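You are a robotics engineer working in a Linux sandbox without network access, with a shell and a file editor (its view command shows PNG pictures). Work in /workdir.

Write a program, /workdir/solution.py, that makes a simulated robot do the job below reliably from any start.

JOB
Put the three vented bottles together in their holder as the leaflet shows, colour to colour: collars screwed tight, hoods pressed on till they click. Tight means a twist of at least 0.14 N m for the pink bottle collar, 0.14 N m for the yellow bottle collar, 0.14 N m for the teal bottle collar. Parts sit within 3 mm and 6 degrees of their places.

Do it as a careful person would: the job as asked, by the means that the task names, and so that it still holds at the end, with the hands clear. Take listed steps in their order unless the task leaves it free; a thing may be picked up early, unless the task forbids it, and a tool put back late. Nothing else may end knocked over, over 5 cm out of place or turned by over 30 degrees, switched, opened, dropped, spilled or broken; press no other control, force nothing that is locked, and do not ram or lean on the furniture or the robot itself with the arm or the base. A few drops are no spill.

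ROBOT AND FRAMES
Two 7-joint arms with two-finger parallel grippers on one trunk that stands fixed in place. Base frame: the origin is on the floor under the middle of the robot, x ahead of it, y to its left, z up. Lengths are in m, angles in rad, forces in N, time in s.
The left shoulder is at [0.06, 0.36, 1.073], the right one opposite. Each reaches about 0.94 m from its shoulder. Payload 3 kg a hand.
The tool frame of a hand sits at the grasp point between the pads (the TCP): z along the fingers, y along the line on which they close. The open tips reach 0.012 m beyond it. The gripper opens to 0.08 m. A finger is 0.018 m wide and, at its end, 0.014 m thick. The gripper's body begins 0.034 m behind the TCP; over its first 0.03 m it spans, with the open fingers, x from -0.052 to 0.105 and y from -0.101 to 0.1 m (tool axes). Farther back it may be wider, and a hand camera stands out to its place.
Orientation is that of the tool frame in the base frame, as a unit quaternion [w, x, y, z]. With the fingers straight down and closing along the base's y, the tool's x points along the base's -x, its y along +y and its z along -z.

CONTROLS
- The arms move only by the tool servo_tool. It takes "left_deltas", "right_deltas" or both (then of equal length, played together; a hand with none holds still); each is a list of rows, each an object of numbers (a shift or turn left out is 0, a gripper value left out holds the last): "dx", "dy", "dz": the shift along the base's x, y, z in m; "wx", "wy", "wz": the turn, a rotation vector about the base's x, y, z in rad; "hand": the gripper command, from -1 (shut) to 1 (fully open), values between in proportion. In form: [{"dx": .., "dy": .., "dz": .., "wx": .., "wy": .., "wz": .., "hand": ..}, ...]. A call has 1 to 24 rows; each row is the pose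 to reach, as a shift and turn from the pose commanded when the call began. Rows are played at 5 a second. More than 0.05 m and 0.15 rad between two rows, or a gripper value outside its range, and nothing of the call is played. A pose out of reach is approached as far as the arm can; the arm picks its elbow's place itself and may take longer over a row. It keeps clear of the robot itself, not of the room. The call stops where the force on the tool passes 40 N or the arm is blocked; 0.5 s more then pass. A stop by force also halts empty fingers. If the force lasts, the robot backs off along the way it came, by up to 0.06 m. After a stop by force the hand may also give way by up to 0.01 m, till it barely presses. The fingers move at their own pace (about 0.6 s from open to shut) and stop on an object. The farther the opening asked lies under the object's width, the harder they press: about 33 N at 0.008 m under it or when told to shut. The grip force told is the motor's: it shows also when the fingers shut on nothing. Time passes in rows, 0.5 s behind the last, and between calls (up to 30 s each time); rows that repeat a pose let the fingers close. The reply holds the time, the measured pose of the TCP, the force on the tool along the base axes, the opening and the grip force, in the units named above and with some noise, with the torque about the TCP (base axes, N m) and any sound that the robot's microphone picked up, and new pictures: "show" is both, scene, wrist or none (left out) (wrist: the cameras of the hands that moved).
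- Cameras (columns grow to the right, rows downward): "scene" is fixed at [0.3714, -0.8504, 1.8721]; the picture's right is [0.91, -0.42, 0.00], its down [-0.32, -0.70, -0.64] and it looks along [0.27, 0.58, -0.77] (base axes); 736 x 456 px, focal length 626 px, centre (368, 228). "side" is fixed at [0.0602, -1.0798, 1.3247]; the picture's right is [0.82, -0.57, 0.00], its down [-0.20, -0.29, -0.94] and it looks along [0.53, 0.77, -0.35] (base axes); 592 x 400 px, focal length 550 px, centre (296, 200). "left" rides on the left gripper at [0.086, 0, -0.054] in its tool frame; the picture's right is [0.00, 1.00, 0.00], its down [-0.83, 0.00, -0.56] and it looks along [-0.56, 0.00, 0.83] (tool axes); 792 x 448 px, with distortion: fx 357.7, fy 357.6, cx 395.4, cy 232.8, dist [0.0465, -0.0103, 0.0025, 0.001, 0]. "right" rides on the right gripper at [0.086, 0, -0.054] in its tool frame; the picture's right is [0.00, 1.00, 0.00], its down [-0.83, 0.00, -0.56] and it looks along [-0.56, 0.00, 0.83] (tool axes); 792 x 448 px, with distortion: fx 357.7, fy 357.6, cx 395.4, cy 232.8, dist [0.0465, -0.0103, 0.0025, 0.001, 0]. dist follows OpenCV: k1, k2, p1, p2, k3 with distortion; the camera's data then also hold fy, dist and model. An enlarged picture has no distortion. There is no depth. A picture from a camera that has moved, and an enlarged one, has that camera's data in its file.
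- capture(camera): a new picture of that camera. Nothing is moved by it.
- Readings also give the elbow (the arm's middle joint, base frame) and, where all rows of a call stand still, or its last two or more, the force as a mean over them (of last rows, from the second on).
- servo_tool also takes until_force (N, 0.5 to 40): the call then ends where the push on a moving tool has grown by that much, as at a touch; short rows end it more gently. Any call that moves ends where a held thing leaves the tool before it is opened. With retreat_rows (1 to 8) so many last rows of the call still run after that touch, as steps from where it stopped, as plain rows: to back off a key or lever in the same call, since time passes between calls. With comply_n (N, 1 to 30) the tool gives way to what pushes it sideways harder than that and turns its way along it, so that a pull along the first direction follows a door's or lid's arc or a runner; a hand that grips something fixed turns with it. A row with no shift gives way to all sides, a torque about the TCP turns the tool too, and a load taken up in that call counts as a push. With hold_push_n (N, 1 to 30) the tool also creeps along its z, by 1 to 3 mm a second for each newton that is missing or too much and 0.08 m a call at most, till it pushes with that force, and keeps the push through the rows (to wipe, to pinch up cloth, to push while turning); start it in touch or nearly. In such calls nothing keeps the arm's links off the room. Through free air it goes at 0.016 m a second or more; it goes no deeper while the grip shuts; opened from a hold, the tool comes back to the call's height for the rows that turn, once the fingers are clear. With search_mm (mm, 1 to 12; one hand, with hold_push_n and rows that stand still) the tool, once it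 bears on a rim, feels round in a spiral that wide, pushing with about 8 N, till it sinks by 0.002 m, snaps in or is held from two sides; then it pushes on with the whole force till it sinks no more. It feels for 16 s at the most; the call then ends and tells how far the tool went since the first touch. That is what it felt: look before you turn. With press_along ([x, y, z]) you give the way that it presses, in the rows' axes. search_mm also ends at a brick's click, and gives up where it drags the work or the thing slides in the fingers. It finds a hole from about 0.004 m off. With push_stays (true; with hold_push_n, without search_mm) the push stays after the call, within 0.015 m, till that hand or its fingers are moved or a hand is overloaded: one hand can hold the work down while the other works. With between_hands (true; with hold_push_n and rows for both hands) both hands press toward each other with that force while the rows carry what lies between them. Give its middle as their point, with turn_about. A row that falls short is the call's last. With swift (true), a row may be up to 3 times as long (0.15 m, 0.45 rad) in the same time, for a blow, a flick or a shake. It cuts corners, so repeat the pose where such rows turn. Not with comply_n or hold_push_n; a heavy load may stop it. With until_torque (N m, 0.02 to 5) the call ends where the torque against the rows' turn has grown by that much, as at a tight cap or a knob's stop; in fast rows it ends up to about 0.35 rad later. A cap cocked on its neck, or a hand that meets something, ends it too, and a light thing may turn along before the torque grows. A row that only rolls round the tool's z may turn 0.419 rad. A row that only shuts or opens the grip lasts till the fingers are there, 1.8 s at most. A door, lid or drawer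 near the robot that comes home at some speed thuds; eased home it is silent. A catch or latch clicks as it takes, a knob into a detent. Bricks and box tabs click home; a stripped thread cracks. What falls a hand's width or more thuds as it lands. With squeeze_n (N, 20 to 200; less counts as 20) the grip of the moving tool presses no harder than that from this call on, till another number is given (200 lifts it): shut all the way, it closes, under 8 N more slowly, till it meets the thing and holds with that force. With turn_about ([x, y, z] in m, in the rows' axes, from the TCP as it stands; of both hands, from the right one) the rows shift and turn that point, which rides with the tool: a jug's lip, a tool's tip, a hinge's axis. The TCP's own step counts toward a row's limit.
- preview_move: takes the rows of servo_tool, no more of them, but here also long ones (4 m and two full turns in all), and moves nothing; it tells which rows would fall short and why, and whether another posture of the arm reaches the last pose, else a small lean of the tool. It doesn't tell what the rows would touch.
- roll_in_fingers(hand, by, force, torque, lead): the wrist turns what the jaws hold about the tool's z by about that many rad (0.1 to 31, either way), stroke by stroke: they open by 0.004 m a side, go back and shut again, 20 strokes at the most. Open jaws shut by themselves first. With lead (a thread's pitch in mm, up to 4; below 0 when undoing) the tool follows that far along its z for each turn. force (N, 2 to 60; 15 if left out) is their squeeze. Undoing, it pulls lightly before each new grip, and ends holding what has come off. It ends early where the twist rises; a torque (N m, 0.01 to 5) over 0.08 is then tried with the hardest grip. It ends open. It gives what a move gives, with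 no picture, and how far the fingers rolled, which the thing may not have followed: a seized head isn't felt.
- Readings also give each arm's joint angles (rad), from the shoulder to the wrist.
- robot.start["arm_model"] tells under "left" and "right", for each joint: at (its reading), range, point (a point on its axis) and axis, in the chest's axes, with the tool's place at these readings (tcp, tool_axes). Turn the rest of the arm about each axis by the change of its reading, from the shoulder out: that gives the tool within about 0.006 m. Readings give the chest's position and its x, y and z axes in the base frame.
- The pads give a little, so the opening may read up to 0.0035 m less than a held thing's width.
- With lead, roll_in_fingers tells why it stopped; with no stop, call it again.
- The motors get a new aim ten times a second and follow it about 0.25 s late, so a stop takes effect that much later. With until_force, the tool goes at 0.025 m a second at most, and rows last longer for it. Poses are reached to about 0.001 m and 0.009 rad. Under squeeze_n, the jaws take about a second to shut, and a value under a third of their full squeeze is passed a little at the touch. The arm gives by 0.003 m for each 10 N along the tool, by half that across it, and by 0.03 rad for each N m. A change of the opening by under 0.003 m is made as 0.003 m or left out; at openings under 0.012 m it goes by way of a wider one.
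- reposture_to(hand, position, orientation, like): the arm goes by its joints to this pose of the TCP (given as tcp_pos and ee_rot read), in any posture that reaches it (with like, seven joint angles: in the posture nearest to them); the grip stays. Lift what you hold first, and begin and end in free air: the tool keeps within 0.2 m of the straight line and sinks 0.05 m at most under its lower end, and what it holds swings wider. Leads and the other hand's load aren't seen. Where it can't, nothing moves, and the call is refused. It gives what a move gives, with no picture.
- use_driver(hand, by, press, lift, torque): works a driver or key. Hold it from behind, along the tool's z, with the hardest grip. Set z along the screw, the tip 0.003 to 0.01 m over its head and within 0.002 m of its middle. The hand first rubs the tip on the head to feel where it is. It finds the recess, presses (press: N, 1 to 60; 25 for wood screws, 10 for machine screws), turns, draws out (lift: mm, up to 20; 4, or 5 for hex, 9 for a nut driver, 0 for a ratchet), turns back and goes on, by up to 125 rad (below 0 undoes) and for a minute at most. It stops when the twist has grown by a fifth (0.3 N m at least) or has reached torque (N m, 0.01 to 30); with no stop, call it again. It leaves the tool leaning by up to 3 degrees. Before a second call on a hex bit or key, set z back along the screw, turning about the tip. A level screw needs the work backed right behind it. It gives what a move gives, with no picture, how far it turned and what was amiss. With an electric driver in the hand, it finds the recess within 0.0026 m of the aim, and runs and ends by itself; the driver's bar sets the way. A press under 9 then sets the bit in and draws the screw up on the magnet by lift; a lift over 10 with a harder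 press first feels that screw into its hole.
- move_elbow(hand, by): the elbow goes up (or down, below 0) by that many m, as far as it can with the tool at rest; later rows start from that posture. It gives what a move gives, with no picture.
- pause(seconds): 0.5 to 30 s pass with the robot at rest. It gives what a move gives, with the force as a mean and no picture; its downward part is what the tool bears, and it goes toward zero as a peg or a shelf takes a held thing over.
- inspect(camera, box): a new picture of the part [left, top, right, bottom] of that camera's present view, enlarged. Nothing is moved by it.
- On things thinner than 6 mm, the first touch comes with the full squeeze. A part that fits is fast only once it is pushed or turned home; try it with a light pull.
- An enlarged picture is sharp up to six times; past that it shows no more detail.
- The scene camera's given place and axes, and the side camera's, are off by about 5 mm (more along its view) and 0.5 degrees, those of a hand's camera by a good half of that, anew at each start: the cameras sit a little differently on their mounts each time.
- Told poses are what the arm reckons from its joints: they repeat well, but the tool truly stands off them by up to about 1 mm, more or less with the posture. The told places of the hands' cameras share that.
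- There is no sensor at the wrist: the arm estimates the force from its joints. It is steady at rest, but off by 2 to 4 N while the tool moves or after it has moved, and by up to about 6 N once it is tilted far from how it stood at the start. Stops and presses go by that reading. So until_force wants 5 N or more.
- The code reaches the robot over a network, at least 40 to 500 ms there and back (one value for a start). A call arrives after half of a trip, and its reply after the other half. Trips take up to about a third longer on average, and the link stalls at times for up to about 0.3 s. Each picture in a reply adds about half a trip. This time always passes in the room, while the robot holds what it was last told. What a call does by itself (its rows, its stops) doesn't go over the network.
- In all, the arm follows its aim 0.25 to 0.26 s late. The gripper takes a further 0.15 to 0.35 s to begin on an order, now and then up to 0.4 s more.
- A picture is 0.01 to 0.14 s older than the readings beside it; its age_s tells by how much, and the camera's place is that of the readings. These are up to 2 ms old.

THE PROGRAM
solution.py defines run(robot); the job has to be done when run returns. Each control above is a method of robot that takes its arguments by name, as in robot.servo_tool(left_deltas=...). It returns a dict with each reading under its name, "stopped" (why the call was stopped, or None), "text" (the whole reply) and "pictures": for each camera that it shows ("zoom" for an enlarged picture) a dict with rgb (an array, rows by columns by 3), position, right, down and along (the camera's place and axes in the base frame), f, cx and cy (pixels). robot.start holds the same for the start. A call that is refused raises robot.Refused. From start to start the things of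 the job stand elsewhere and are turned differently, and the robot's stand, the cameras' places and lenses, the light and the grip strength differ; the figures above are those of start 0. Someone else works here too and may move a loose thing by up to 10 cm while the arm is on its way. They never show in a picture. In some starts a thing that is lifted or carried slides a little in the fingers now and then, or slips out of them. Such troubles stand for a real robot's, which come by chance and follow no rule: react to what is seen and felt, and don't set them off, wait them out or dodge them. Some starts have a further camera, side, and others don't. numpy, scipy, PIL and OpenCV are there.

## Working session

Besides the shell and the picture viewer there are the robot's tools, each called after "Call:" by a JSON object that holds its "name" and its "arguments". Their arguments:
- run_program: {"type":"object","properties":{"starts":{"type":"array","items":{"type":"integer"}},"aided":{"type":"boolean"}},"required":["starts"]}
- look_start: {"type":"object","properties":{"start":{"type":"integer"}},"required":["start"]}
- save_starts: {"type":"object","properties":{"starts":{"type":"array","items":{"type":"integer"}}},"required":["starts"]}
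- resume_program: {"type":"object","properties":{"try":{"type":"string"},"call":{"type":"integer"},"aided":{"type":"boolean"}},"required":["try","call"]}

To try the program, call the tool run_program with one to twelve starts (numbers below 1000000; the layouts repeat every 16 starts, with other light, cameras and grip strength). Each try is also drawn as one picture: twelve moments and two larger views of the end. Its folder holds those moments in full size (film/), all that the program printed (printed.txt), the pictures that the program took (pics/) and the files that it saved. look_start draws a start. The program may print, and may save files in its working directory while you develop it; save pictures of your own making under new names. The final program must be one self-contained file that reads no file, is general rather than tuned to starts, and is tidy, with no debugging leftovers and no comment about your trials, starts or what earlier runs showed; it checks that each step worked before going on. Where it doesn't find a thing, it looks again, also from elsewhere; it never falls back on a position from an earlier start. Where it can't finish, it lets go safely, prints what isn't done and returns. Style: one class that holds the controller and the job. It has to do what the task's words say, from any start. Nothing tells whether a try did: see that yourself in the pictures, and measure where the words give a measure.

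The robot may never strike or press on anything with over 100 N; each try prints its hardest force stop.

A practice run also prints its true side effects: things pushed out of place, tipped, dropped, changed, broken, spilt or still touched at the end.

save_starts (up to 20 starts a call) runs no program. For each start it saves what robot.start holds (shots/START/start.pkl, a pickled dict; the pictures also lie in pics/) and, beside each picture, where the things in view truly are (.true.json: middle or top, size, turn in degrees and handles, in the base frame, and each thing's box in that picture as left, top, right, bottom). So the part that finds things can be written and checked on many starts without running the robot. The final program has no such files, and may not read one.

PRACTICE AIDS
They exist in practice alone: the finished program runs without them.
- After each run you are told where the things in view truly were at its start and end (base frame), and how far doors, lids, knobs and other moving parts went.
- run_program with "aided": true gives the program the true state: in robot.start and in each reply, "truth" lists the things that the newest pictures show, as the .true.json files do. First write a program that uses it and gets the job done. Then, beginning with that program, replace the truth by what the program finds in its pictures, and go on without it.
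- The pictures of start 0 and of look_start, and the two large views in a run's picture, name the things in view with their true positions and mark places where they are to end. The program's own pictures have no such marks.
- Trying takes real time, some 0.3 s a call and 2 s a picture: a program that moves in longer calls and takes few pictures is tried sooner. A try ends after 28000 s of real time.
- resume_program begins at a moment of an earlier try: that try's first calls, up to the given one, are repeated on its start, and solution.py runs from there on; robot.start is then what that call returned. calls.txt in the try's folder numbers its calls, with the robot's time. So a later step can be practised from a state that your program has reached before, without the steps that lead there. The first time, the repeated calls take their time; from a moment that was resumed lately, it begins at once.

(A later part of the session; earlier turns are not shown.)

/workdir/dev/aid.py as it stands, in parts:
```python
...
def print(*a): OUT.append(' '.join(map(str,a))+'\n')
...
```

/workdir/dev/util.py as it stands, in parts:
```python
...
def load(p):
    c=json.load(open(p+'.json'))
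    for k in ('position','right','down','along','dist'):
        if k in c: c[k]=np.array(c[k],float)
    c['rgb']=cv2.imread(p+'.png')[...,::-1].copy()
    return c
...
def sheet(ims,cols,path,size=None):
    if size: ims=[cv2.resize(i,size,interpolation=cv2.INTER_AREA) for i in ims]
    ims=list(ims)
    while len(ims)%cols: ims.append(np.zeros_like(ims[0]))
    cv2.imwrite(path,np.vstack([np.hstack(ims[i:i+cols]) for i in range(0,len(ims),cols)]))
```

```bash
cd /workdir; cat >> dev/util.py <<'E'
import pickle
def getlog(run):
    d=pickle.load(open(f'/workdir/runs/{run}/log.pkl','rb'))
    for l in d['log']: l['jpg']=l['pic']['rgb']
    return d['log']
def img(l): return cv2.imdecode(l['jpg'],1)
E
python3 - <<'E'
import sys; sys.path.insert(0,'dev')
from util import *
a=getlog('010_start3'); b=getlog('010_start5')
for L in (a,b): print([(i,int(l['clock']),l['stack'][-3:-1],l['opening']) for i,l in enumerate(L) if 15<i<22])
sheet([img(a[17]),img(a[18]),img(b[18]),img(b[19])],2,'/tmp/m0.png')
E
grep -n "teat" -A2 runs/010_start12/out.txt | cut -c1-150 | tail -22; grep  "grip" runs/010_start10/out.txt | tail -2;  head -4 runs/010_start3/out.txt
```

```text
[(16, 76, ['run', 'pick'], 0.068), (17, 86, ['run', 'put'], 0.0507), (18, 95, ['run', 'put'], 0.0677), (19, 100, ['run', 'run'], 0.0678), (20, 104, ['run', 'run'], 0.0677), (21, 104, ['<module>', 'run'], None)]
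[(16, 58, ['run', 'pick'], 0.0681), (17, 67, ['run', 'put'], 0.0507), (18, 70, ['run', 'run'], 0.0507), (19, 74, ['run', 'run'], 0.0677), (20, 74, ['<module>', 'run'], None), (21, 78, ['run', 'pick'], 0.0677)]
25:[210] plan cost=0.021 hand=right tilt=0.0 pick_yaw=-0.037 put_yaw=0.045 well=yellow goal=[0.723 0.042 0.836] None teat [ 0.681 -0.258  0.744]
26-[221] grip F[1.1, -1.4, 0.8] Tz0.03 p[0.6811, -0.2579, 0.7788] o0.0082 g0.0 
27-   SLID [-0.0016 -0.2616  0.1571] 0 0.0082
--
29:   moved teat None [ 0.014 -0.262 -0.092] 0
30:[232] plan cost=0.013 hand=right tilt=0.0 pick_yaw=-0.012 put_yaw=0.04 well=teal goal=[ 0.723 -0.048  0.836] None teat [ 0.596 -0.258  0.744]
31-[243] grip F[-0.7, -0.7, 1.0] Tz0.05 p[0.5962, -0.2576, 0.7793] o0.0082 g11.4 
32-[250] put short=0.0079 F[-0.1, -1.4, -1.0] Tz-0.06 p[0.7244, -0.0482, 0.8802] o0.0094 g21.4 TOUCH
33:SETBACK the teat did not go down
34-   at setback [0.7244, -0.0482, 0.8802] 0.0094 [([0.724, -0.048, 0.862], 2), ([0.737, -0.22, 0.761], 0), ([0.766, -0.258, 0.761], 0)]
35-   now [([0.722, -0.048, 0.853], 0), ([0.737, -0.22, 0.761], 0), ([0.766, -0.258, 0.761], 0)]
36:[254] plan cost=0.021 hand=left tilt=0.0 pick_yaw=0.048 put_yaw=-0.031 well=pink goal=[0.723 0.132 0.836] None teat [ 0.722 -0.048  0.836]
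37-[270] grip F[-0.3, 2.3, 0.8] Tz0.28 p[0.7215, -0.0479, 0.8708] o0.0094 g18.3 
38-[276] put short=-0.0007 F[0.8, 1.5, 0.6] Tz-0.1 p[0.7226, 0.132, 0.8707] o0.0097 g21.3 TOUCH
39:[279] plan cost=0.024 hand=right tilt=0.0 pick_yaw=-0.056 put_yaw=0.04 well=teal goal=[ 0.723 -0.048  0.836] None teat [ 0.766 -0.258  0.744]
40-[294] !! right [0.766, -0.2578, 0.779] 0.0074 [] row 1 (right hand): the held thing left the tool; the commanded pose is now the
41-[294] grip F[-1.5, -0.1, -0.1] Tz-0.05 p[0.766, -0.2578, 0.779] o0.0074 g13.9 row 1 (right hand): the held thing left the tool; the commanded pose 
--
44:   moved teat None [0.   0.18 0.  ] 0
45-[304] plan cost=0.3 hand=right tilt=0.0 pick_yaw=-1.161 put_yaw=0.04 well=teal goal=[ 0.723 -0.048  0.829] teal collar [ 0.681 -0.336  0.744]
46-[315] grip F[0.6, 0.2, -0.5] Tz-0.09 p[0.6806, -0.3352, 0.7599] o0.0503 g26.5 
[203] grip F[1.6, 1.0, 1.2] Tz0.37 p[0.7519, -0.3289, 0.7788] o0.0078 g13.9 
[214] grip F[0.9, 2.4, 0.5] Tz0.11 p[0.7527, -0.3289, 0.7785] o0.0078 g13.4 
[68] plan cost=0.011 hand=left tilt=0.0 pick_yaw=-0.013 put_yaw=0.03 well=teal goal=[0.723 0.023 0.748] teal bottle [0.596 0.353 0.744]
[83] grip F[0.2, 0.3, 1.1] Tz0.02 p[0.5956, 0.3532, 0.8061] o0.0507 g30.8 
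[92] put short=-0.0 F[-0.2, -0.3, 1.9] Tz-0.05 p[0.7234, 0.0236, 0.8103] o0.0507 g31.1 TOUCH
   moved bottle teal [ 0.    -0.008  0.071] 2
```

View /tmp/m0.png

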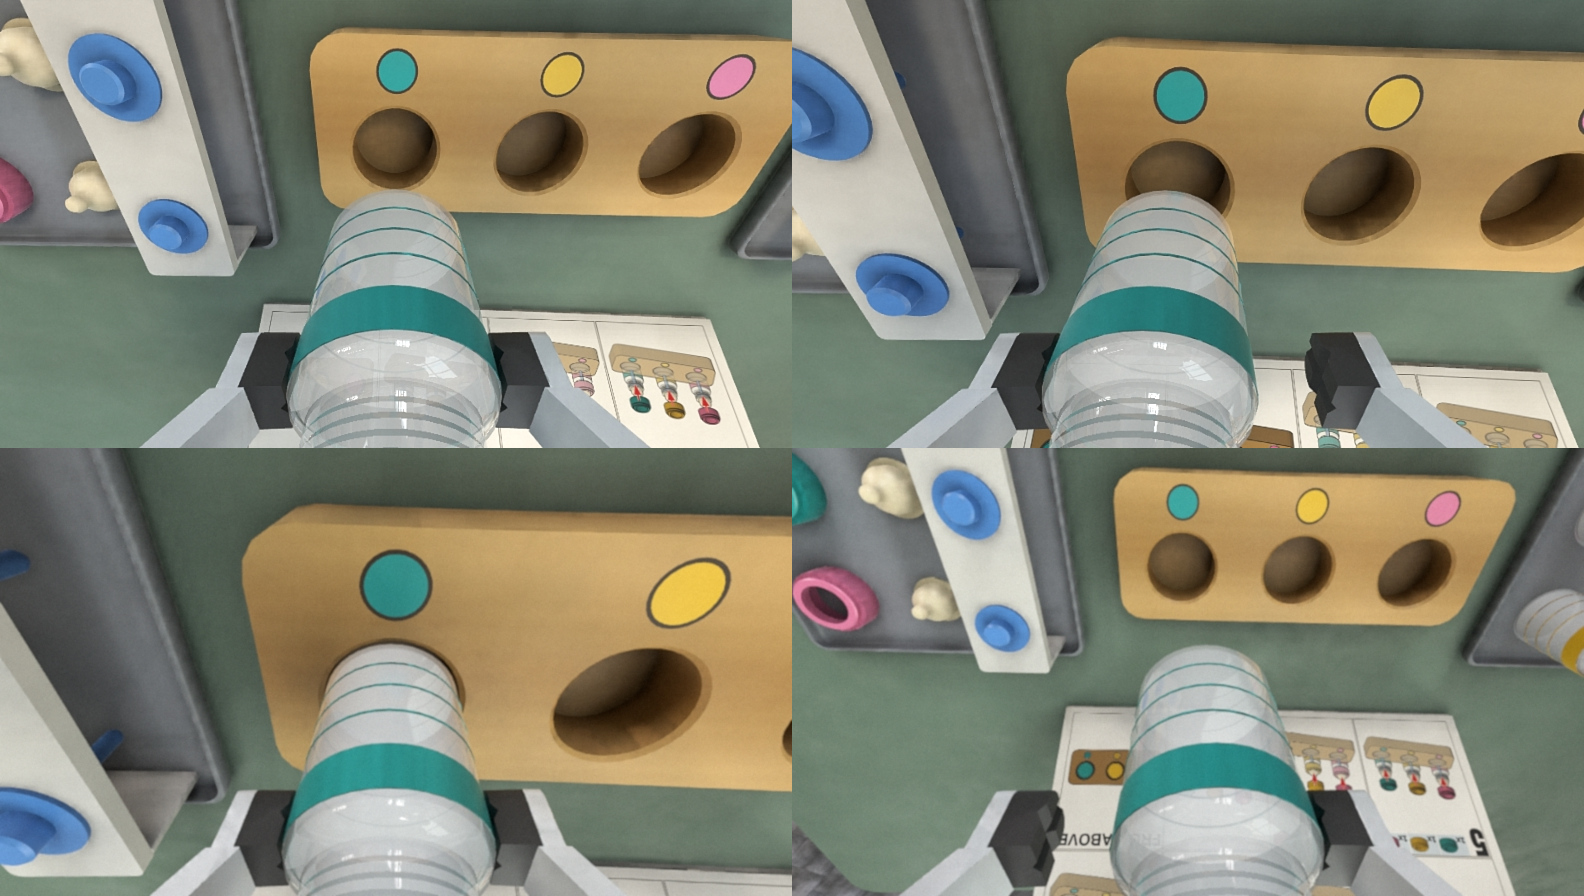

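```bash
cd /workdir; ls -la . dev runs shots; wc -l dev/*.py
```

```text
.:
total 60
drwxr-xr-x  7 agent agent  4096 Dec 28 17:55 .
drwxr-xr-x 22 root  root   4096 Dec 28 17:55 ..
drwxr-xr-x  2 agent agent  4096 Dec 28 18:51 dev
drwxr-xr-x  2 agent agent  4096 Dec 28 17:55 pics
drwxr-xr-x 16 agent agent  4096 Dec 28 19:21 runs
drwxr-xr-x 18 agent agent  4096 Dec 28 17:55 shots
-rw-r--r--  1 agent agent 28837 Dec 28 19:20 solution.py
drwxr-xr-x  3 agent agent  4096 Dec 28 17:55 start0

dev:
total 56
drwxr-xr-x 2 agent agent 4096 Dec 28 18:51 .
drwxr-xr-x 7 agent agent 4096 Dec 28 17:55 ..
-rw-r--r-- 1 agent agent 6779 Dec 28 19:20 aid.py
-rw-r--r-- 1 agent agent 1923 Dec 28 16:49 base.py
-rw-r--r-- 1 agent agent 2850 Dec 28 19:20 head.py
-rw-r--r-- 1 agent agent 4385 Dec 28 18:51 motion.py
-rw-r--r-- 1 agent agent 8696 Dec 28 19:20 plan.py
-rw-r--r-- 1 agent agent 6127 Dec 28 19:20 skills.py
-rw-r--r-- 1 agent agent 1655 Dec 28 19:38 util.py

runs:
total 64
drwxr-xr-x 16 agent agent 4096 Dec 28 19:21 .
drwxr-xr-x  7 agent agent 4096 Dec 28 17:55 ..
drwxr-xr-x  2 agent agent 4096 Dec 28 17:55 002_start1
drwxr-xr-x  2 agent agent 4096 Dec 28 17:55 003_start7
drwxr-xr-x  2 agent agent 4096 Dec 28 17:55 004_start7
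drwxr-xr-x  4 agent agent 4096 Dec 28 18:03 005_start7
drwxr-xr-x  4 agent agent 4096 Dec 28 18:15 006_start7
drwxr-xr-x  4 agent agent 4096 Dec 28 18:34 007_start7
drwxr-xr-x  4 agent agent 4096 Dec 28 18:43 008_start7
drwxr-xr-x  4 agent agent 4096 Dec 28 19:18 009_start1
drwxr-xr-x  4 agent agent 4096 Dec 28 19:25 010_start10
drwxr-xr-x  4 agent agent 4096 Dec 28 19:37 010_start12
drwxr-xr-x  4 agent agent 4096 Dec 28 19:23 010_start13
drwxr-xr-x  4 agent agent 4096 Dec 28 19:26 010_start2
drwxr-xr-x  4 agent agent 4096 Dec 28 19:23 010_start3
drwxr-xr-x  4 agent agent 4096 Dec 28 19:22 010_start5

shots:
total 72
drwxr-xr-x 18 agent agent 4096 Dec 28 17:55 .
drwxr-xr-x  7 agent agent 4096 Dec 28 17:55 ..
drwxr-xr-x  3 agent agent 4096 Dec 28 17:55 0
drwxr-xr-x  3 agent agent 4096 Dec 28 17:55 1
drwxr-xr-x  3 agent agent 4096 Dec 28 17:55 10
drwxr-xr-x  3 agent agent 4096 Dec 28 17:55 11
drwxr-xr-x  3 agent agent 4096 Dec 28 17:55 12
drwxr-xr-x  3 agent agent 4096 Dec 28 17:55 13
drwxr-xr-x  3 agent agent 4096 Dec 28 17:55 14
drwxr-xr-x  3 agent agent 4096 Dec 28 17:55 15
drwxr-xr-x  3 agent agent 4096 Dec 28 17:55 2
drwxr-xr-x  3 agent agent 4096 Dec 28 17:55 3
drwxr-xr-x  3 agent agent 4096 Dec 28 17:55 4
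drwxr-xr-x  3 agent agent 4096 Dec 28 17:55 5
drwxr-xr-x  3 agent agent 4096 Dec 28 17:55 6
drwxr-xr-x  3 agent agent 4096 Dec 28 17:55 7
drwxr-xr-x  3 agent agent 4096 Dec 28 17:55 8
drwxr-xr-x  3 agent agent 4096 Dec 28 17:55 9
   99 dev/aid.py
   36 dev/base.py
   65 dev/head.py
   93 dev/motion.py
  149 dev/plan.py
  118 dev/skills.py
   34 dev/util.py
  594 total
```

```bash
cd /workdir; cat dev/head.py dev/motion.py dev/plan.py
```

```text
"""Assemble three vented bottles in their holder, in the order of the leaflet."""
from itertools import permutations
from types import SimpleNamespace as Record

import cv2
import numpy as np
from scipy.optimize import least_squares
from scipy.spatial.transform import Rotation

HANDS = ("left", "right")
SIDE = {"left": 1.0, "right": -1.0}
COLOURS = ("pink", "yellow", "teal")
STEPS = ("bottle", "vent", "teat", "collar", "hood")
UP = np.array([0.0, 0.0, 1.0])

# The arm: shoulder to wrist at full stretch, and the wrist's offsets from the TCP.
ARM_LENGTH, WRIST_BACK, WRIST_ASIDE = 0.719, 0.207, 0.088
# Turn of the hand from the line shoulder-TCP that the last joint allows with a margin.
YAW_RANGE = {"left": (-3.3, 1.6), "right": (-1.6, 3.3)}
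TILTS = np.radians([0, 5, 10, 15, 20, 25, 30, -10, -20, -30])

# Furniture of the job; heights count from the table top.
HOLDER_SIZE, HOLDER_TOP = (0.105, 0.275), 0.036
WELL_PITCH, WELL_BACK, DOT_FRONT = 0.09, 0.012, 0.032
TRAY_SIZES, TRAY_FLOOR, TRAY_RIM = ((0.268, 0.238), (0.268, 0.198)), 0.004, 0.014
RACK_SIZE, RACK_TOP = (0.25, 0.056), 0.057
TRAVEL = 0.195

# Each part is round; its origin is the middle of the face that it rests on.
# seat: height of the origin in the holder; bulk: stacked (radius, top) cylinders;
# tip: height of the finger tips in a grasp; gap: jaw opening to approach with;
# held: openings that mean it is in the jaws; hang: how far it reaches below its origin.
PARTS = {
    "bottle": Record(seat=0.008, bulk=((0.026, 0.074), (0.02, 0.086)), tip=0.050,
                     gap=0.068, held=(0.046, 0.054), squeeze=30, hang=0.0),
    "vent": Record(seat=0.094, bulk=((0.019, 0.003), (0.009, 0.0135)), tip=0.005,
                   gap=0.034, held=(0.014, 0.021), squeeze=25, hang=0.048),
    "teat": Record(seat=0.096, bulk=((0.0195, 0.003), (0.015, 0.018), (0.006, 0.034)), tip=0.023,
                   gap=0.028, held=(0.003, 0.013), squeeze=20, hang=0.0),
    "collar": Record(seat=0.089, bulk=((0.0255, 0.022),), tip=0.004,
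                     gap=0.062, held=(0.046, 0.054), squeeze=30, hang=0.0),
    "hood": Record(seat=0.1025, bulk=((0.025, 0.036),), tip=0.006,
                   gap=0.063, held=(0.044, 0.053), squeeze=20, hang=0.0),
}
COLLAR_TRAVEL = 0.004


class Setback(Exception):
    """A step did not work out as expected; the job looks again and retries."""


class BottleJob:
    """The robot's controller and the job."""

    def __init__(self, robot):
        self.robot = robot
        self.readings = dict(robot.start)
        self.aim = {hand: self.pose(hand) for hand in HANDS}
        self.shoulder = {hand: np.array(robot.start["arm_model"][hand]["point"][0])
                         + robot.start["chest position"] for hand in HANDS}
        self.table = 0.74
        self.holder = None
        self.fixtures = []
        self.parts = []

    # ------------------------------------------------------------------ motion

    @staticmethod
    def attitude(yaw, tilt=0.0):
        """Tool axes for level jaws: fingers down, leaning forward by tilt, turned by yaw."""
        c, s, ct, st = np.cos(yaw), np.sin(yaw), np.cos(tilt), np.sin(tilt)
        return np.array([[-c * ct, -s, c * st], [-s * ct, c, s * st], [-st, 0.0, -ct]])

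    def pose(self, hand):
        w, x, y, z = self.readings[hand + "_ee_rot"]
        return (np.array(self.readings[hand + "_tcp_pos"]),
                Rotation.from_quat([x, y, z, w]).as_matrix())

    def bearing(self, hand, point):
        return np.arctan2(point[1] - self.shoulder[hand][1], point[0] - self.shoulder[hand][0])

    def angles(self, hand):
        """Yaw (within the last joint's range) and tilt of the commanded pose."""
        point, axes = self.aim[hand]
        middle = self.bearing(hand, point) + np.mean(YAW_RANGE[hand])
        yaw = np.arctan2(-axes[0, 1], axes[1, 1])
        return (middle + (yaw - middle + np.pi) % (2 * np.pi) - np.pi,
                np.arctan2(-axes[2, 0], -axes[2, 2]))

    def opening(self, hand):
        return self.readings[hand + "_opening"]

    def servo(self, hand, poses, gap=None, **options):
        """Play one call through the given poses and keep track of the commanded pose."""
        point, axes = self.aim[hand]
        rows = []
        for p, r in poses:
            delta = np.r_[p - point, Rotation.from_matrix(r @ axes.T).as_rotvec()]
            rows.append(dict(zip(("dx", "dy", "dz", "wx", "wy", "wz"), delta.tolist())))
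            if gap is not None:
                rows[-1]["hand"] = gap / 0.04 - 1
        reply = self.robot.servo_tool(**{hand + "_deltas": rows}, **options)
        self.readings.update(reply)
        measured, asked = self.pose(hand), poses[-1]
        miss = measured[0] - asked[0]
        twist = Rotation.from_matrix(measured[1] @ asked[1].T).as_rotvec()
        if reply["stopped"] or "hold_push_n" in options or np.linalg.norm(miss) > 0.004:
            self.aim[hand] = measured
        else:
            self.aim[hand] = (asked[0] + 0.3 * miss,
                              Rotation.from_rotvec(0.3 * twist).as_matrix() @ asked[1])
        return reply

    def move(self, hand, *goals, gap=None, step=0.04, turn=0.13, **options):
        """Go in straight lines through goals (point, yaw, tilt); stop where a call stops."""
        here = np.r_[self.aim[hand][0], self.angles(hand)]
        poses = []
        for point, yaw, tilt in goals:
            there = np.r_[point, yaw, tilt]
            count = int(max(np.linalg.norm((there - here)[:3]) / step,
                            np.linalg.norm((there - here)[3:]) / turn)) + 1
            poses += [(s[:3], self.attitude(*s[3:])) for s in np.linspace(here, there, count + 1)[1:]]
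            here = there
        for first in range(0, len(poses), 22):
            reply = self.servo(hand, poses[first:first + 22], gap, **options)
            if reply["stopped"]:
                break
        return reply

    def travel(self, hand, point, yaw, tilt, gap=None):
        """Rise to the travel height, cross over and come down to the pose."""
        start, (yaw0, tilt0) = self.aim[hand][0], self.angles(hand)
        height = self.table + TRAVEL
        goals = []
        if np.linalg.norm((point - start)[:2]) > 0.02 or abs(yaw - yaw0) + abs(tilt - tilt0) > 0.1:
            if start[2] < height - 0.01:
                goals.append((np.r_[start[:2], height], yaw0, tilt0))
            if point[2] < height - 0.01:
                goals.append((np.r_[point[:2], height], yaw, tilt))
        reply = self.move(hand, *goals, (point, yaw, tilt), gap=gap)
        if reply["stopped"]:
            raise Setback(reply["stopped"])

    def rise(self, hand, by):
        return self.move(hand, (self.aim[hand][0] + by * UP, *self.angles(hand)), step=0.03)

    def jaws(self, hand, gap, **options):
        return self.servo(hand, [self.aim[hand]], gap, **options)

    def park(self, hand):
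        """Take the hand out of the other's way."""
        point = np.r_[self.shoulder[hand][:2] + [0.36, 0.08 * SIDE[hand]], self.table + 0.3]
        if np.linalg.norm(self.aim[hand][0] - point) > 0.03:
            self.travel(hand, point, 0.0, 0.0)

    def take_turn(self, hand):
        self.park(HANDS[1 - HANDS.index(hand)])

    # ---------------------------------------------------------------- planning

    def on_holder(self, back, left, height):
        """A point given in the holder's own axes."""
        x, y, yaw = self.holder
        c, s = np.cos(yaw), np.sin(yaw)
        return np.array([x + c * back - s * left, y + s * back + c * left, self.table + height])

    def seat(self, kind, well):
        return self.on_holder(WELL_BACK, WELL_PITCH * (1 - COLOURS.index(well)), PARTS[kind].seat)

    def obstacles(self, skip):
        """Everything on the table as upright rounded boxes: x, y, yaw, half sizes, radius, top."""
        rows = [(*self.holder, HOLDER_SIZE[0] / 2, HOLDER_SIZE[1] / 2, 0, self.table + HOLDER_TOP),
                (*self.holder[:2], 0, 2, 2, 0, self.table)] + self.fixtures
        for part in self.parts:
            if not any(part is other for other in skip):
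                rows += [(*part.at[:2], 0, 0, 0, radius, part.at[2] + top)
                         for radius, top in PARTS[part.kind].bulk]
        return np.array(rows)

    @staticmethod
    def hand_hull(gap):
        """Points on the underside of fingers, body and camera, in tool axes."""
        points = [(x, side * (gap / 2 + y), z) for side in (-1, 1) for x in (-0.009, 0, 0.009)
                  for z, thick in ((0.012, 0.014), (0.0, 0.015), (-0.012, 0.018), (-0.024, 0.024))
                  for y in (0, thick / 2, thick)]
        points += [(x, y, -0.034) for x in np.linspace(-0.03, 0.03, 7) for y in np.linspace(-0.1, 0.1, 21)]
        points += [(x, y, -0.036) for x in (-0.052, -0.04, 0.065, 0.075, 0.085, 0.095, 0.105)
                   for y in np.linspace(-0.025, 0.025, 6)]
        return np.array(points)

    def clearance(self, points, boxes):
        """Least distance of each set of points to the boxes, for a way down from above."""
        middle = points.reshape(-1, 3).mean(axis=0)
        near = np.hypot(*(boxes[:, :2] - middle[:2]).T) - np.hypot(*boxes[:, 3:5].T) < 0.17
        x, y, yaw, half_x, half_y, radius, top = boxes[near & (boxes[:, 6] > points[..., 2].min() - 0.02)
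                                                       | (boxes[:, 3] > 1)].T
        dx, dy = points[..., 0, None] - x, points[..., 1, None] - y
        aside = np.hypot(np.maximum(np.abs(dx * np.cos(yaw) + dy * np.sin(yaw)) - half_x, 0),
                         np.maximum(np.abs(dy * np.cos(yaw) - dx * np.sin(yaw)) - half_y, 0)) - radius
        above = points[..., 2, None] - top
        return np.where(aside > 0, np.maximum(aside, above), above).min(axis=(-1, -2))

    def slack(self, hand, point, axes):
        """How far the arm is from full stretch in this pose."""
        lever = self.shoulder[hand] - point + WRIST_BACK * axes[:, 2]
        along = lever @ axes[:, 2]
        return ARM_LENGTH - np.hypot(np.linalg.norm(lever - along * axes[:, 2]) - WRIST_ASIDE, along)

    def grasp_point(self, origin, tip, yaw, tilt):
        """The TCP that puts the pads on a standing part's axis, their lowest corner at tip."""
        height = tip + 0.006 * np.cos(tilt) + 0.009 * abs(np.sin(tilt))
        return origin + height * UP - 0.006 * self.attitude(yaw, tilt)[:, 2]

    def yaw_costs(self, hand, origin, tip, gap, tilt, boxes):
        """The hand's possible yaws round a part, each with a cost for stretch and tightness."""
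        yaws = self.bearing(hand, origin) + np.arange(YAW_RANGE[hand][0], YAW_RANGE[hand][1] + 0.01, 0.1)
        poses = [(self.grasp_point(origin, tip, yaw, tilt), self.attitude(yaw, tilt)) for yaw in yaws]
        slack = np.array([self.slack(hand, *pose) for pose in poses])
        costs = np.full(len(yaws), np.inf)
        usable = np.flatnonzero(slack > 0.005)
        if len(usable):
            hull = self.hand_hull(gap)
            room = self.clearance(np.array([poses[i][0] + hull @ poses[i][1].T for i in usable]), boxes)
            costs[usable] = np.where(room > 0.001, (np.maximum(0.03 - slack[usable], 0) / 0.018) ** 2
                                     + (np.maximum(0.008 - room, 0) / 0.004) ** 2, np.inf)
        return yaws, costs

    def stances(self, hand, part, origin, skip=()):
        """For each tilt, the cost and yaw of the best way to hold the part at origin."""
        shape, boxes, best = PARTS[part.kind], self.obstacles([part, *skip]), []
        for tilt in TILTS:
            yaws, costs = self.yaw_costs(hand, origin, shape.tip, shape.gap, tilt, boxes)
            costs = costs + 0.25 * np.abs(yaws)
            best.append((costs.min(), yaws[costs.argmin()]))
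        return np.array(best)

    @staticmethod
    def best_carry(pick, put):
        """The cheapest carry, from the stances of each hand at both ends."""
        plans = [Record(cost=pick[hand][i, 0] + put[hand][i, 0] + (tilt / 0.26) ** 2, hand=hand,
                        tilt=tilt, pick_yaw=pick[hand][i, 1], put_yaw=put[hand][i, 1])
                 for hand in HANDS for i, tilt in enumerate(TILTS)]
        return min(plans, key=lambda plan: plan.cost)

    def stack(self, well):
        return [part for part in self.parts if part.well == well]

    def plan(self, kind):
        """The next carry of this step: straight to a well, or first to where both hands reach."""
        loose = [part for part in self.parts if part.kind == kind and part.well is None]
        wells = [well for well in COLOURS if not any(part.kind == kind for part in self.stack(well))]
        picks = [{hand: self.stances(hand, part, part.at) for hand in HANDS} for part in loose]
        puts = {well: {hand: self.stances(hand, loose[0], self.seat(kind, well), self.stack(well))
                       for hand in HANDS} for well in wells}
        spot = self.relay_spot(kind)
        relay = {hand: self.stances(hand, loose[0], spot) for hand in HANDS} if spot is not None else None
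        plans = {}
        for i, part in enumerate(loose):
            for well in wells:
                if part.colour not in (None, well):
                    continue
                plan = self.best_carry(picks[i], puts[well])
                plan.well, plan.goal = well, self.seat(kind, well)
                if relay and np.linalg.norm(spot - part.at) > 0.02:
                    first = self.best_carry(picks[i], relay)
                    first.cost += self.best_carry(relay, puts[well]).cost + 2.0
                    first.well, first.goal = None, spot
                    plan = min(plan, first, key=lambda option: option.cost)
                plan.part, plan.cost = part, min(plan.cost, 1e3)
                plans[i, well] = plan
        count = min(len(loose), len(wells))
        matchings = [[plans.get(pair) for pair in zip(order, chosen)]
                     for order in permutations(range(len(loose)), count)
                     for chosen in permutations(wells, count)]
        matching = min((m for m in matchings if all(m)), key=lambda m: sum(plan.cost for plan in m))
        plan = min(matching, key=lambda option: option.cost)
        if plan.cost >= 1e3:
            raise Setback(f"no hand can carry a {kind}")
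        return plan

    def relay_spot(self, kind):
        """A free place on the table in front of the holder, where both hands reach."""
        if kind == "vent":
            return None
        boxes = self.obstacles([])
        spots = [self.on_holder(-0.125, left, 0.0) for left in np.linspace(-0.08, 0.08, 9)]
        spots = [spot for spot in spots if self.clearance(spot[None, None] + 0.005 * UP,
                                                          boxes[boxes[:, 3] < 1].tolist() and boxes)[0] > 0.004]
        return min(spots, key=lambda spot: abs(spot[1]), default=None)

    def plan_strokes(self, collar):
        """Hand, tilt and range of yaw for the longest easy strokes round a collar."""
        boxes, best = self.obstacles(self.stack(collar.well)), None
        origin = np.r_[collar.at[:2], self.table + PARTS["collar"].seat]
        for hand in HANDS:
            for tilt in np.radians([0, 3, 6, 9, 12, 16, 20]):
                yaws, costs = self.yaw_costs(hand, origin, 0.003, 0.062, tilt, boxes)
                for low in range(len(yaws)):
                    for high in range(low + 6, min(low + 27, len(yaws))):
                        cost = (costs[low:high + 1].max() + 8 * tilt + 3.0 / (yaws[high] - yaws[low])
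                                + 0.2 * abs(yaws[high] + yaws[low]))
                        if np.isfinite(cost) and (best is None or cost < best.cost):
                            best = Record(cost=cost, hand=hand, tilt=tilt, start=yaws[high], end=yaws[low])
        if best is None:
            raise Setback(f"no hand can turn the {collar.colour} collar")
        return best
```

```bash
cd /workdir; cat dev/skills.py dev/aid.py dev/util.py
```

```text
    # ------------------------------------------------------------------ skills

    def holds(self, hand, part):
        low, high = PARTS[part.kind].held
        return low < self.opening(hand) < high

    def view_from(self, hand, point, yaw, tilt, back, gap=None):
        """Stand back from a TCP position along the fingers and take a picture."""
        self.travel(hand, point - back * self.attitude(yaw, tilt)[:, 2], yaw, tilt, gap)
        return self.picture(hand)

    def pick(self, plan):
        hand, part, yaw, tilt = plan.hand, plan.part, plan.pick_yaw, plan.tilt
        shape, planned = PARTS[part.kind], part.at.copy()
        view = self.view_from(hand, self.grasp_point(part.at, shape.tip, yaw, tilt), yaw, tilt, 0.075, shape.gap)
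        if not self.spot(view, part) or np.linalg.norm(part.at - planned) > 0.008:
            raise Setback(f"the {part.kind} is not where it was")
        point = self.grasp_point(part.at, shape.tip, yaw, tilt)
        self.move(hand, (np.r_[point[:2], self.aim[hand][0][2]], yaw, tilt), (point + 0.035 * UP, yaw, tilt))
        if self.move(hand, (point, yaw, tilt), step=0.005, until_force=6)["stopped"]:
            raise Setback(f"the fingers met something at the {part.kind}")
        self.note("grip", reply=self.jaws(hand, 0.0075 if part.kind == "teat" else 0.0, squeeze_n=shape.squeeze))
        if not self.holds(hand, part):
            raise Setback(f"missed the {part.kind}")
        tcp, axes = self.pose(hand)
        plan.offset = axes.T @ (part.at - tcp) * [1, 0, 1]
        plan.axis = axes.T @ UP

    def put(self, plan):
        hand, part, yaw, tilt = plan.hand, plan.part, plan.put_yaw, plan.tilt
        shape = PARTS[part.kind]
        axes = self.attitude(yaw, tilt)
        point = plan.goal - axes @ plan.offset
        view = self.view_from(hand, point, yaw, tilt, (self.table + TRAVEL - point[2]) / np.cos(tilt))
        if not self.holds(hand, part):
            raise Setback(f"lost the {part.kind}")
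        self.spot_held(view, plan)
        goal = self.spot_seat(view, plan) if plan.well else plan.goal
        point = goal - axes @ plan.offset
        entry = {"bottle": 0.036, "vent": 0.056, "teat": 0.022, "collar": 0.048, "hood": 0.036}[part.kind]
        self.move(hand, (np.r_[point[:2], self.aim[hand][0][2]], yaw, tilt), (point + entry * UP, yaw, tilt))
        reply = self.move(hand, (point - 0.004 * UP, yaw, tilt), step=0.005, until_force=5)
        short = self.pose(hand)[0][2] - point[2]
        self.note("put", short=short, reply=reply)
        if not self.holds(hand, part) or short > 0.003:
            raise Setback(f"the {part.kind} did not go down")
        part.at, part.well = goal, plan.well
        if plan.well and part.kind == "hood":
            self.press(hand)
        self.jaws(hand, shape.gap)
        if part.kind != "collar" or not plan.well:
            self.spot(self.view_from(hand, self.aim[hand][0] + 0.06 * UP, yaw, tilt, 0.01), part)

    def press(self, hand):
        for push in (9, 16, 23, 30):
            reply = self.servo(hand, [self.aim[hand]] * 5, 0.0, hold_push_n=push, press_along=[0, 0, -1], squeeze_n=200)
            self.note("press", push=push, reply=reply)
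            if "snap" in reply["text"]:
                return
        raise Setback("no click")

    def screw(self, collar):
        plan = self.plan_strokes(collar)
        hand, tilt = plan.hand, plan.tilt
        self.note("strokes", plan=plan)
        self.take_turn(hand)

        def around(yaw):
            return self.grasp_point(np.r_[collar.at[:2], self.table + PARTS["collar"].seat], 0.003, yaw, tilt), yaw, tilt

        middle = np.clip(0.0, plan.end, plan.start)
        self.spot(self.view_from(hand, *around(middle), 0.06, 0.062), collar)
        self.travel(hand, around(plan.start)[0] + 0.04 * UP, plan.start, tilt)
        self.move(hand, around(plan.start), step=0.005, until_force=6)
        turned, stops = 0.0, 0
        for _ in range(14):
            self.jaws(hand, 0.0, squeeze_n=200)
            firm = turned > 6.5
            while stops < 2 and self.angles(hand)[0] - plan.end > 0.3:
                for force in (5, 11, 17) if firm else (4, 8):
                    push = dict(hold_push_n=force, press_along=[0, 0, -1])
                    reply = self.servo(hand, [self.aim[hand]] * 2, **push)
                self.note("push", reply=reply)
                start = self.angles(hand)[0]
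                yaws = np.linspace(start, plan.end, int((start - plan.end) / (0.09 if firm else 0.14)) + 2)[1:25]
                shift = self.aim[hand][0] - around(start)[0]
                reply = self.servo(hand, [(around(yaw)[0] + shift, self.attitude(yaw, tilt)) for yaw in yaws],
                                   until_torque=0.24 if firm else 0.5, **push)
                turned += start - self.angles(hand)[0]
                stops = (stops + 1 if start - self.angles(hand)[0] < 0.4 else 1) if reply["stopped"] and firm else 0
                self.note("stroke", turned=turned, reply=reply)
            self.jaws(hand, 0.062)
            if stops == 2:
                break
            self.move(hand, *[around(yaw) for yaw in np.linspace(self.angles(hand)[0], plan.start, 8)], turn=0.14)
        collar.at = collar.at - COLLAR_TRAVEL * UP
        self.spot(self.view_from(hand, self.aim[hand][0] + 0.06 * UP, *self.angles(hand), 0.01), collar)

    def run(self):
        self.survey()
        setbacks = 0
        for kind in STEPS:
            while setbacks < 4 and any(part.kind == kind and part.well is None for part in self.parts):
                try:
                    plan = self.plan(kind)
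                    self.note("plan", plan=plan)
                    self.take_turn(plan.hand)
                    self.pick(plan)
                    self.put(plan)
                    if kind == "collar" and plan.well:
                        self.screw(plan.part)
                except Setback as trouble:
                    print("SETBACK", trouble)
                    setbacks += 1
                    self.recover(plan)
        for hand in HANDS:
            self.park(hand)


import pickle
OUT=[]
def print(*a): OUT.append(' '.join(map(str,a))+'\n')
def short(s): return '' if not s else ('TORQUE' if 'torque grew' in s else 'TOUCH' if 'as was asked' in s else s[11:90])
class Logged(BottleJob):
    log=None
    def note(self,tag,**k):
        out=[]
        for n,v in k.items():
            if n=='reply':
                h=self.lasthand; out.append(f"F{v[h+'_wrist_force']} Tz{v[h+'_ft_torque'][2]} p{v[h+'_tcp_pos']} o{v[h+'_opening']} g{v[h+'_grasp_force']} {short(v['stopped'])}")
            elif isinstance(v,Record):
                out.append(' '.join(f"{a}={np.round(b,3) if isinstance(b,(float,np.ndarray)) else b}" for a,b in vars(v).items() if a!='part')+(f" {v.part.colour} {v.part.kind} {v.part.at.round(3)}" if hasattr(v,'part') else ''))
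            else: out.append(f"{n}={np.round(v,4) if isinstance(v,(float,np.ndarray)) else v}")
        print(f"[{self.readings['clock']:.0f}]",tag,*out)
    def servo(self,hand,poses,gap=None,**o):
        self.lasthand=hand; t=self.readings['clock']
        r=super().servo(hand,poses,gap,**o)
        self.moves=getattr(self,'moves',[]); self.moves.append((hand,poses[-1][0].copy(),poses[-1][1].copy(),self.pose(hand),self.slack(hand,*poses[-1]),r['stopped'],list(o),r[hand+'_wrist_force'],r[hand+'_joint angles'],len(poses),r['clock']-t))
        ex=[l for l in r['text'].split('\n') if not l.startswith(('left','right','chest','clock','stop'))]
        if ex or (r['stopped'] and 'asked' not in r['stopped']): print(f"[{r['clock']:.0f}] !!",hand,r[hand+'_tcp_pos'],r[hand+'_opening'],ex,short(r['stopped']))
        return r
    def keep(self,hand,reply):
        if self.log is None: self.log=[]
        import traceback
        p=dict(reply['pictures'][hand]); p['rgb']=cv2.imencode('.jpg',p['rgb'][...,::-1],[cv2.IMWRITE_JPEG_QUALITY,97,cv2.IMWRITE_JPEG_SAMPLING_FACTOR,cv2.IMWRITE_JPEG_SAMPLING_FACTOR_444])[1]
        self.log.append(dict(hand=hand,pic=p,pose=self.pose(hand) if hand in HANDS else None,opening=self.opening(hand) if hand in HANDS else None,truth=reply.get('truth'),clock=self.readings['clock'],stack=[f.name for f in traceback.extract_stack()[-7:-2]]))
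    def dump(self):
        pickle.dump(dict(log=self.log,moves=getattr(self,'moves',[])),open('log.pkl','wb'))

NAMES={'bottle':'vented','vent':'vent tube','teat':'teat','collar':'collar','hood':'hood'}
LIFT={'bottle':0.043,'vent':-0.017,'teat':0.017,'collar':0.0108,'hood':0.018}
class Aided(Logged):
    def picture(self,hand):
        r=self.robot.capture(camera=hand); self.keep(hand,r); self.truth=r['truth']; return r['truth']
    def true(self,T,kind,colour):
        return [(np.array(t['centre'])-LIFT[kind]*UP,t) for t in T if NAMES[kind] in t['name'] and (colour is None or colour in t['name'])]
    def survey(self):
        T=self.robot.start['truth']
        t=[t for t in T if 'holder' in t['name']][0]; self.holder=np.r_[t['centre'][:2],np.radians(t['yaw']+90)]
        for kind in STEPS:
            for at,t in self.true(T,kind,None):
                c=t['name'].split()[0]
                self.parts.append(Record(kind=kind,colour=c if c in COLOURS else None,at=at,well=None,yaw=t['yaw']))
        def mid(k): return np.mean([p.at for p in self.parts if p.kind==k],0)[:2]
        yv=np.radians([p.yaw for p in self.parts if p.kind=='vent'][0]+90); yb=np.radians([p.yaw for p in self.parts if p.kind=='bottle'][0]+90)
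        self.fixtures.append((*mid('vent'),yv,RACK_SIZE[0]/2,RACK_SIZE[1]/2,0,self.table+RACK_TOP))
        for c,y,(a,b) in ((mid('teat'),yv,TRAY_SIZES[0]),((mid('bottle')+mid('hood'))/2,yb,TRAY_SIZES[1])):
            u=np.array([np.cos(y),np.sin(y)]); v=np.array([-u[1],u[0]])
            for s in (-1,1):
                self.fixtures+= [(*(c+s*(a/2-.003)*u),y,0,b/2,.003,self.table+TRAY_RIM),(*(c+s*(b/2-.003)*v),y,a/2,0,.003,self.table+TRAY_RIM)]
        for hand in HANDS:
            for x,y in ((0.5,0.25),(0.55,0.1)):
                self.take_turn(hand); self.travel(hand,np.array([x,y*SIDE[hand],1.08]),0.0,-0.15); self.picture(hand)
            target=self.on_holder(-DOT_FRONT,0,HOLDER_TOP); b=self.bearing(hand,target)
            for yaw,tilt,d in ((0,0,0.25),(0,0,0.15),(-1.1,0,0.19),(1.1,0,0.19),(0,-0.45,0.19),(0,0.35,0.22)):
                if abs(yaw)>0: yaw+=b*0.7
                R=self.attitude(yaw,tilt); p=target-R@(np.array([.086,0,-.054])+d*np.array([-.5,0,.866]))
                p[2]=max(p[2],self.table+0.13)
                while self.slack(hand,p,R)<0.02: p[:2]-=0.005*np.array([np.cos(b),np.sin(b)])
                self.travel(hand,p,yaw,tilt); self.picture(hand)
    def spot(self,T,part):
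        c=self.true(T,part.kind,part.colour)
        if not c: return False
        at,t=min(c,key=lambda x:np.linalg.norm(x[0]-part.at))
        if np.linalg.norm(at-part.at)>0.002 or t['tilt']>1: print('   moved',part.kind,part.colour,(at-part.at).round(4),t['tilt'])
        part.at=at; return t['tilt']<10
    def spot_held(self,T,plan):
        tcp,axes=self.pose(plan.hand)
        at,t=min(self.true(T,plan.part.kind,plan.part.colour),key=lambda x:np.linalg.norm(x[0]-tcp))
        off=axes.T@(at-tcp)
        if np.linalg.norm(off-plan.offset)>0.0018 or t['tilt']>1: print('   SLID',(off-plan.offset).round(4),t['tilt'],self.opening(plan.hand))
        plan.offset=off*[1,0,1]
    def spot_seat(self,T,plan):
        t=[t for t in T if 'holder' in t['name']][0]; h=np.r_[t['centre'][:2],np.radians(t['yaw']+90)]
        if np.linalg.norm((h-self.holder)[:2])>0.0015: print('   holder moved',(h-self.holder).round(4))
        self.holder=h
        g=self.seat(plan.part.kind,plan.well)
        st=self.stack(plan.well)
        if st:
            b=[p for p in st if p.kind=='bottle'][0]; self.spot(T,b); g[:2]=b.at[:2]
        return g
    def recover(self,plan):
        h=plan.hand; self.picture(h)
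        print('   at setback',self.readings[h+'_tcp_pos'],self.opening(h),[(t['centre'],t['tilt']) for a,t in self.true(self.truth,plan.part.kind,plan.part.colour)])
        self.jaws(h,PARTS[plan.part.kind].gap); self.rise(h,max(0.01,1.0-self.aim[h][0][2])); self.picture(h)
        r=self.robot.capture(camera='scene'); self.keep('scene',r)
        T=r['truth']; print('   now',[(t['centre'],t['tilt']) for a,t in self.true(T,plan.part.kind,plan.part.colour)])
        others=[p for p in self.parts if p.kind==plan.part.kind and p is not plan.part]
        c=[(a,t) for a,t in self.true(T+self.truth,plan.part.kind,plan.part.colour) if all(np.linalg.norm(a-p.at)>0.01 for p in others)]
        if c and c[0][1]['tilt']<10: plan.part.at=c[0][0]
        else: raise SystemExit
def run(robot):
    job=Aided(robot)
    try: job.run()
    except SystemExit: print('gave up')
    finally:
        job.dump(); open('out.txt','w').write(''.join(OUT))
import json,cv2,numpy as np
def load(p):
    c=json.load(open(p+'.json'))
    for k in ('position','right','down','along','dist'):
        if k in c: c[k]=np.array(c[k],float)
    c['rgb']=cv2.imread(p+'.png')[...,::-1].copy()
    return c
def proj(c,P):
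    d=np.asarray(P,float)-c['position']; z=d@c['along']; x=d@c['right']/z; y=d@c['down']/z
    if 'dist' in c:
        k1,k2,p1,p2,k3=c['dist']; r=x*x+y*y; g=1+r*(k1+r*(k2+r*k3))
        x,y=x*g+2*p1*x*y+p2*(r+2*x*x), y*g+p1*(r+2*y*y)+2*p2*x*y
    return np.stack([c['cx']+c['f']*x,c['cy']+c.get('fy',c['f'])*y],-1)
def plane(c,o,a,b,w,h,res):
    u,v=np.meshgrid((np.arange(w)-w/2)*res,(np.arange(h)-h/2)*res)
    uv=proj(c,np.array(o)+u[...,None]*np.array(a)+v[...,None]*np.array(b)).astype(np.float32)
    return cv2.remap(c['rgb'],uv[...,0]-.5,uv[...,1]-.5,cv2.INTER_CUBIC)[...,::-1].copy()
def grid(im,step,every=2):
    h,w=im.shape[:2]; o=im.copy()
    for k in range(-40,41):
        col=(0,0,255) if k==0 else ((255,0,0) if k%every==0 else (90,90,90))
        cv2.line(o,(w//2+k*step,0),(w//2+k*step,h),col,1); cv2.line(o,(0,h//2+k*step),(w,h//2+k*step),col,1)
    return cv2.addWeighted(im,.7,o,.3,0)
def sheet(ims,cols,path,size=None):
    if size: ims=[cv2.resize(i,size,interpolation=cv2.INTER_AREA) for i in ims]
    ims=list(ims)
    while len(ims)%cols: ims.append(np.zeros_like(ims[0]))
    cv2.imwrite(path,np.vstack([np.hstack(ims[i:i+cols]) for i in range(0,len(ims),cols)]))
import pickle
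def getlog(run):
    d=pickle.load(open(f'/workdir/runs/{run}/log.pkl','rb'))
    for l in d['log']: l['jpg']=l['pic']['rgb']
    return d['log']
def img(l): return cv2.imdecode(l['jpg'],1)
```

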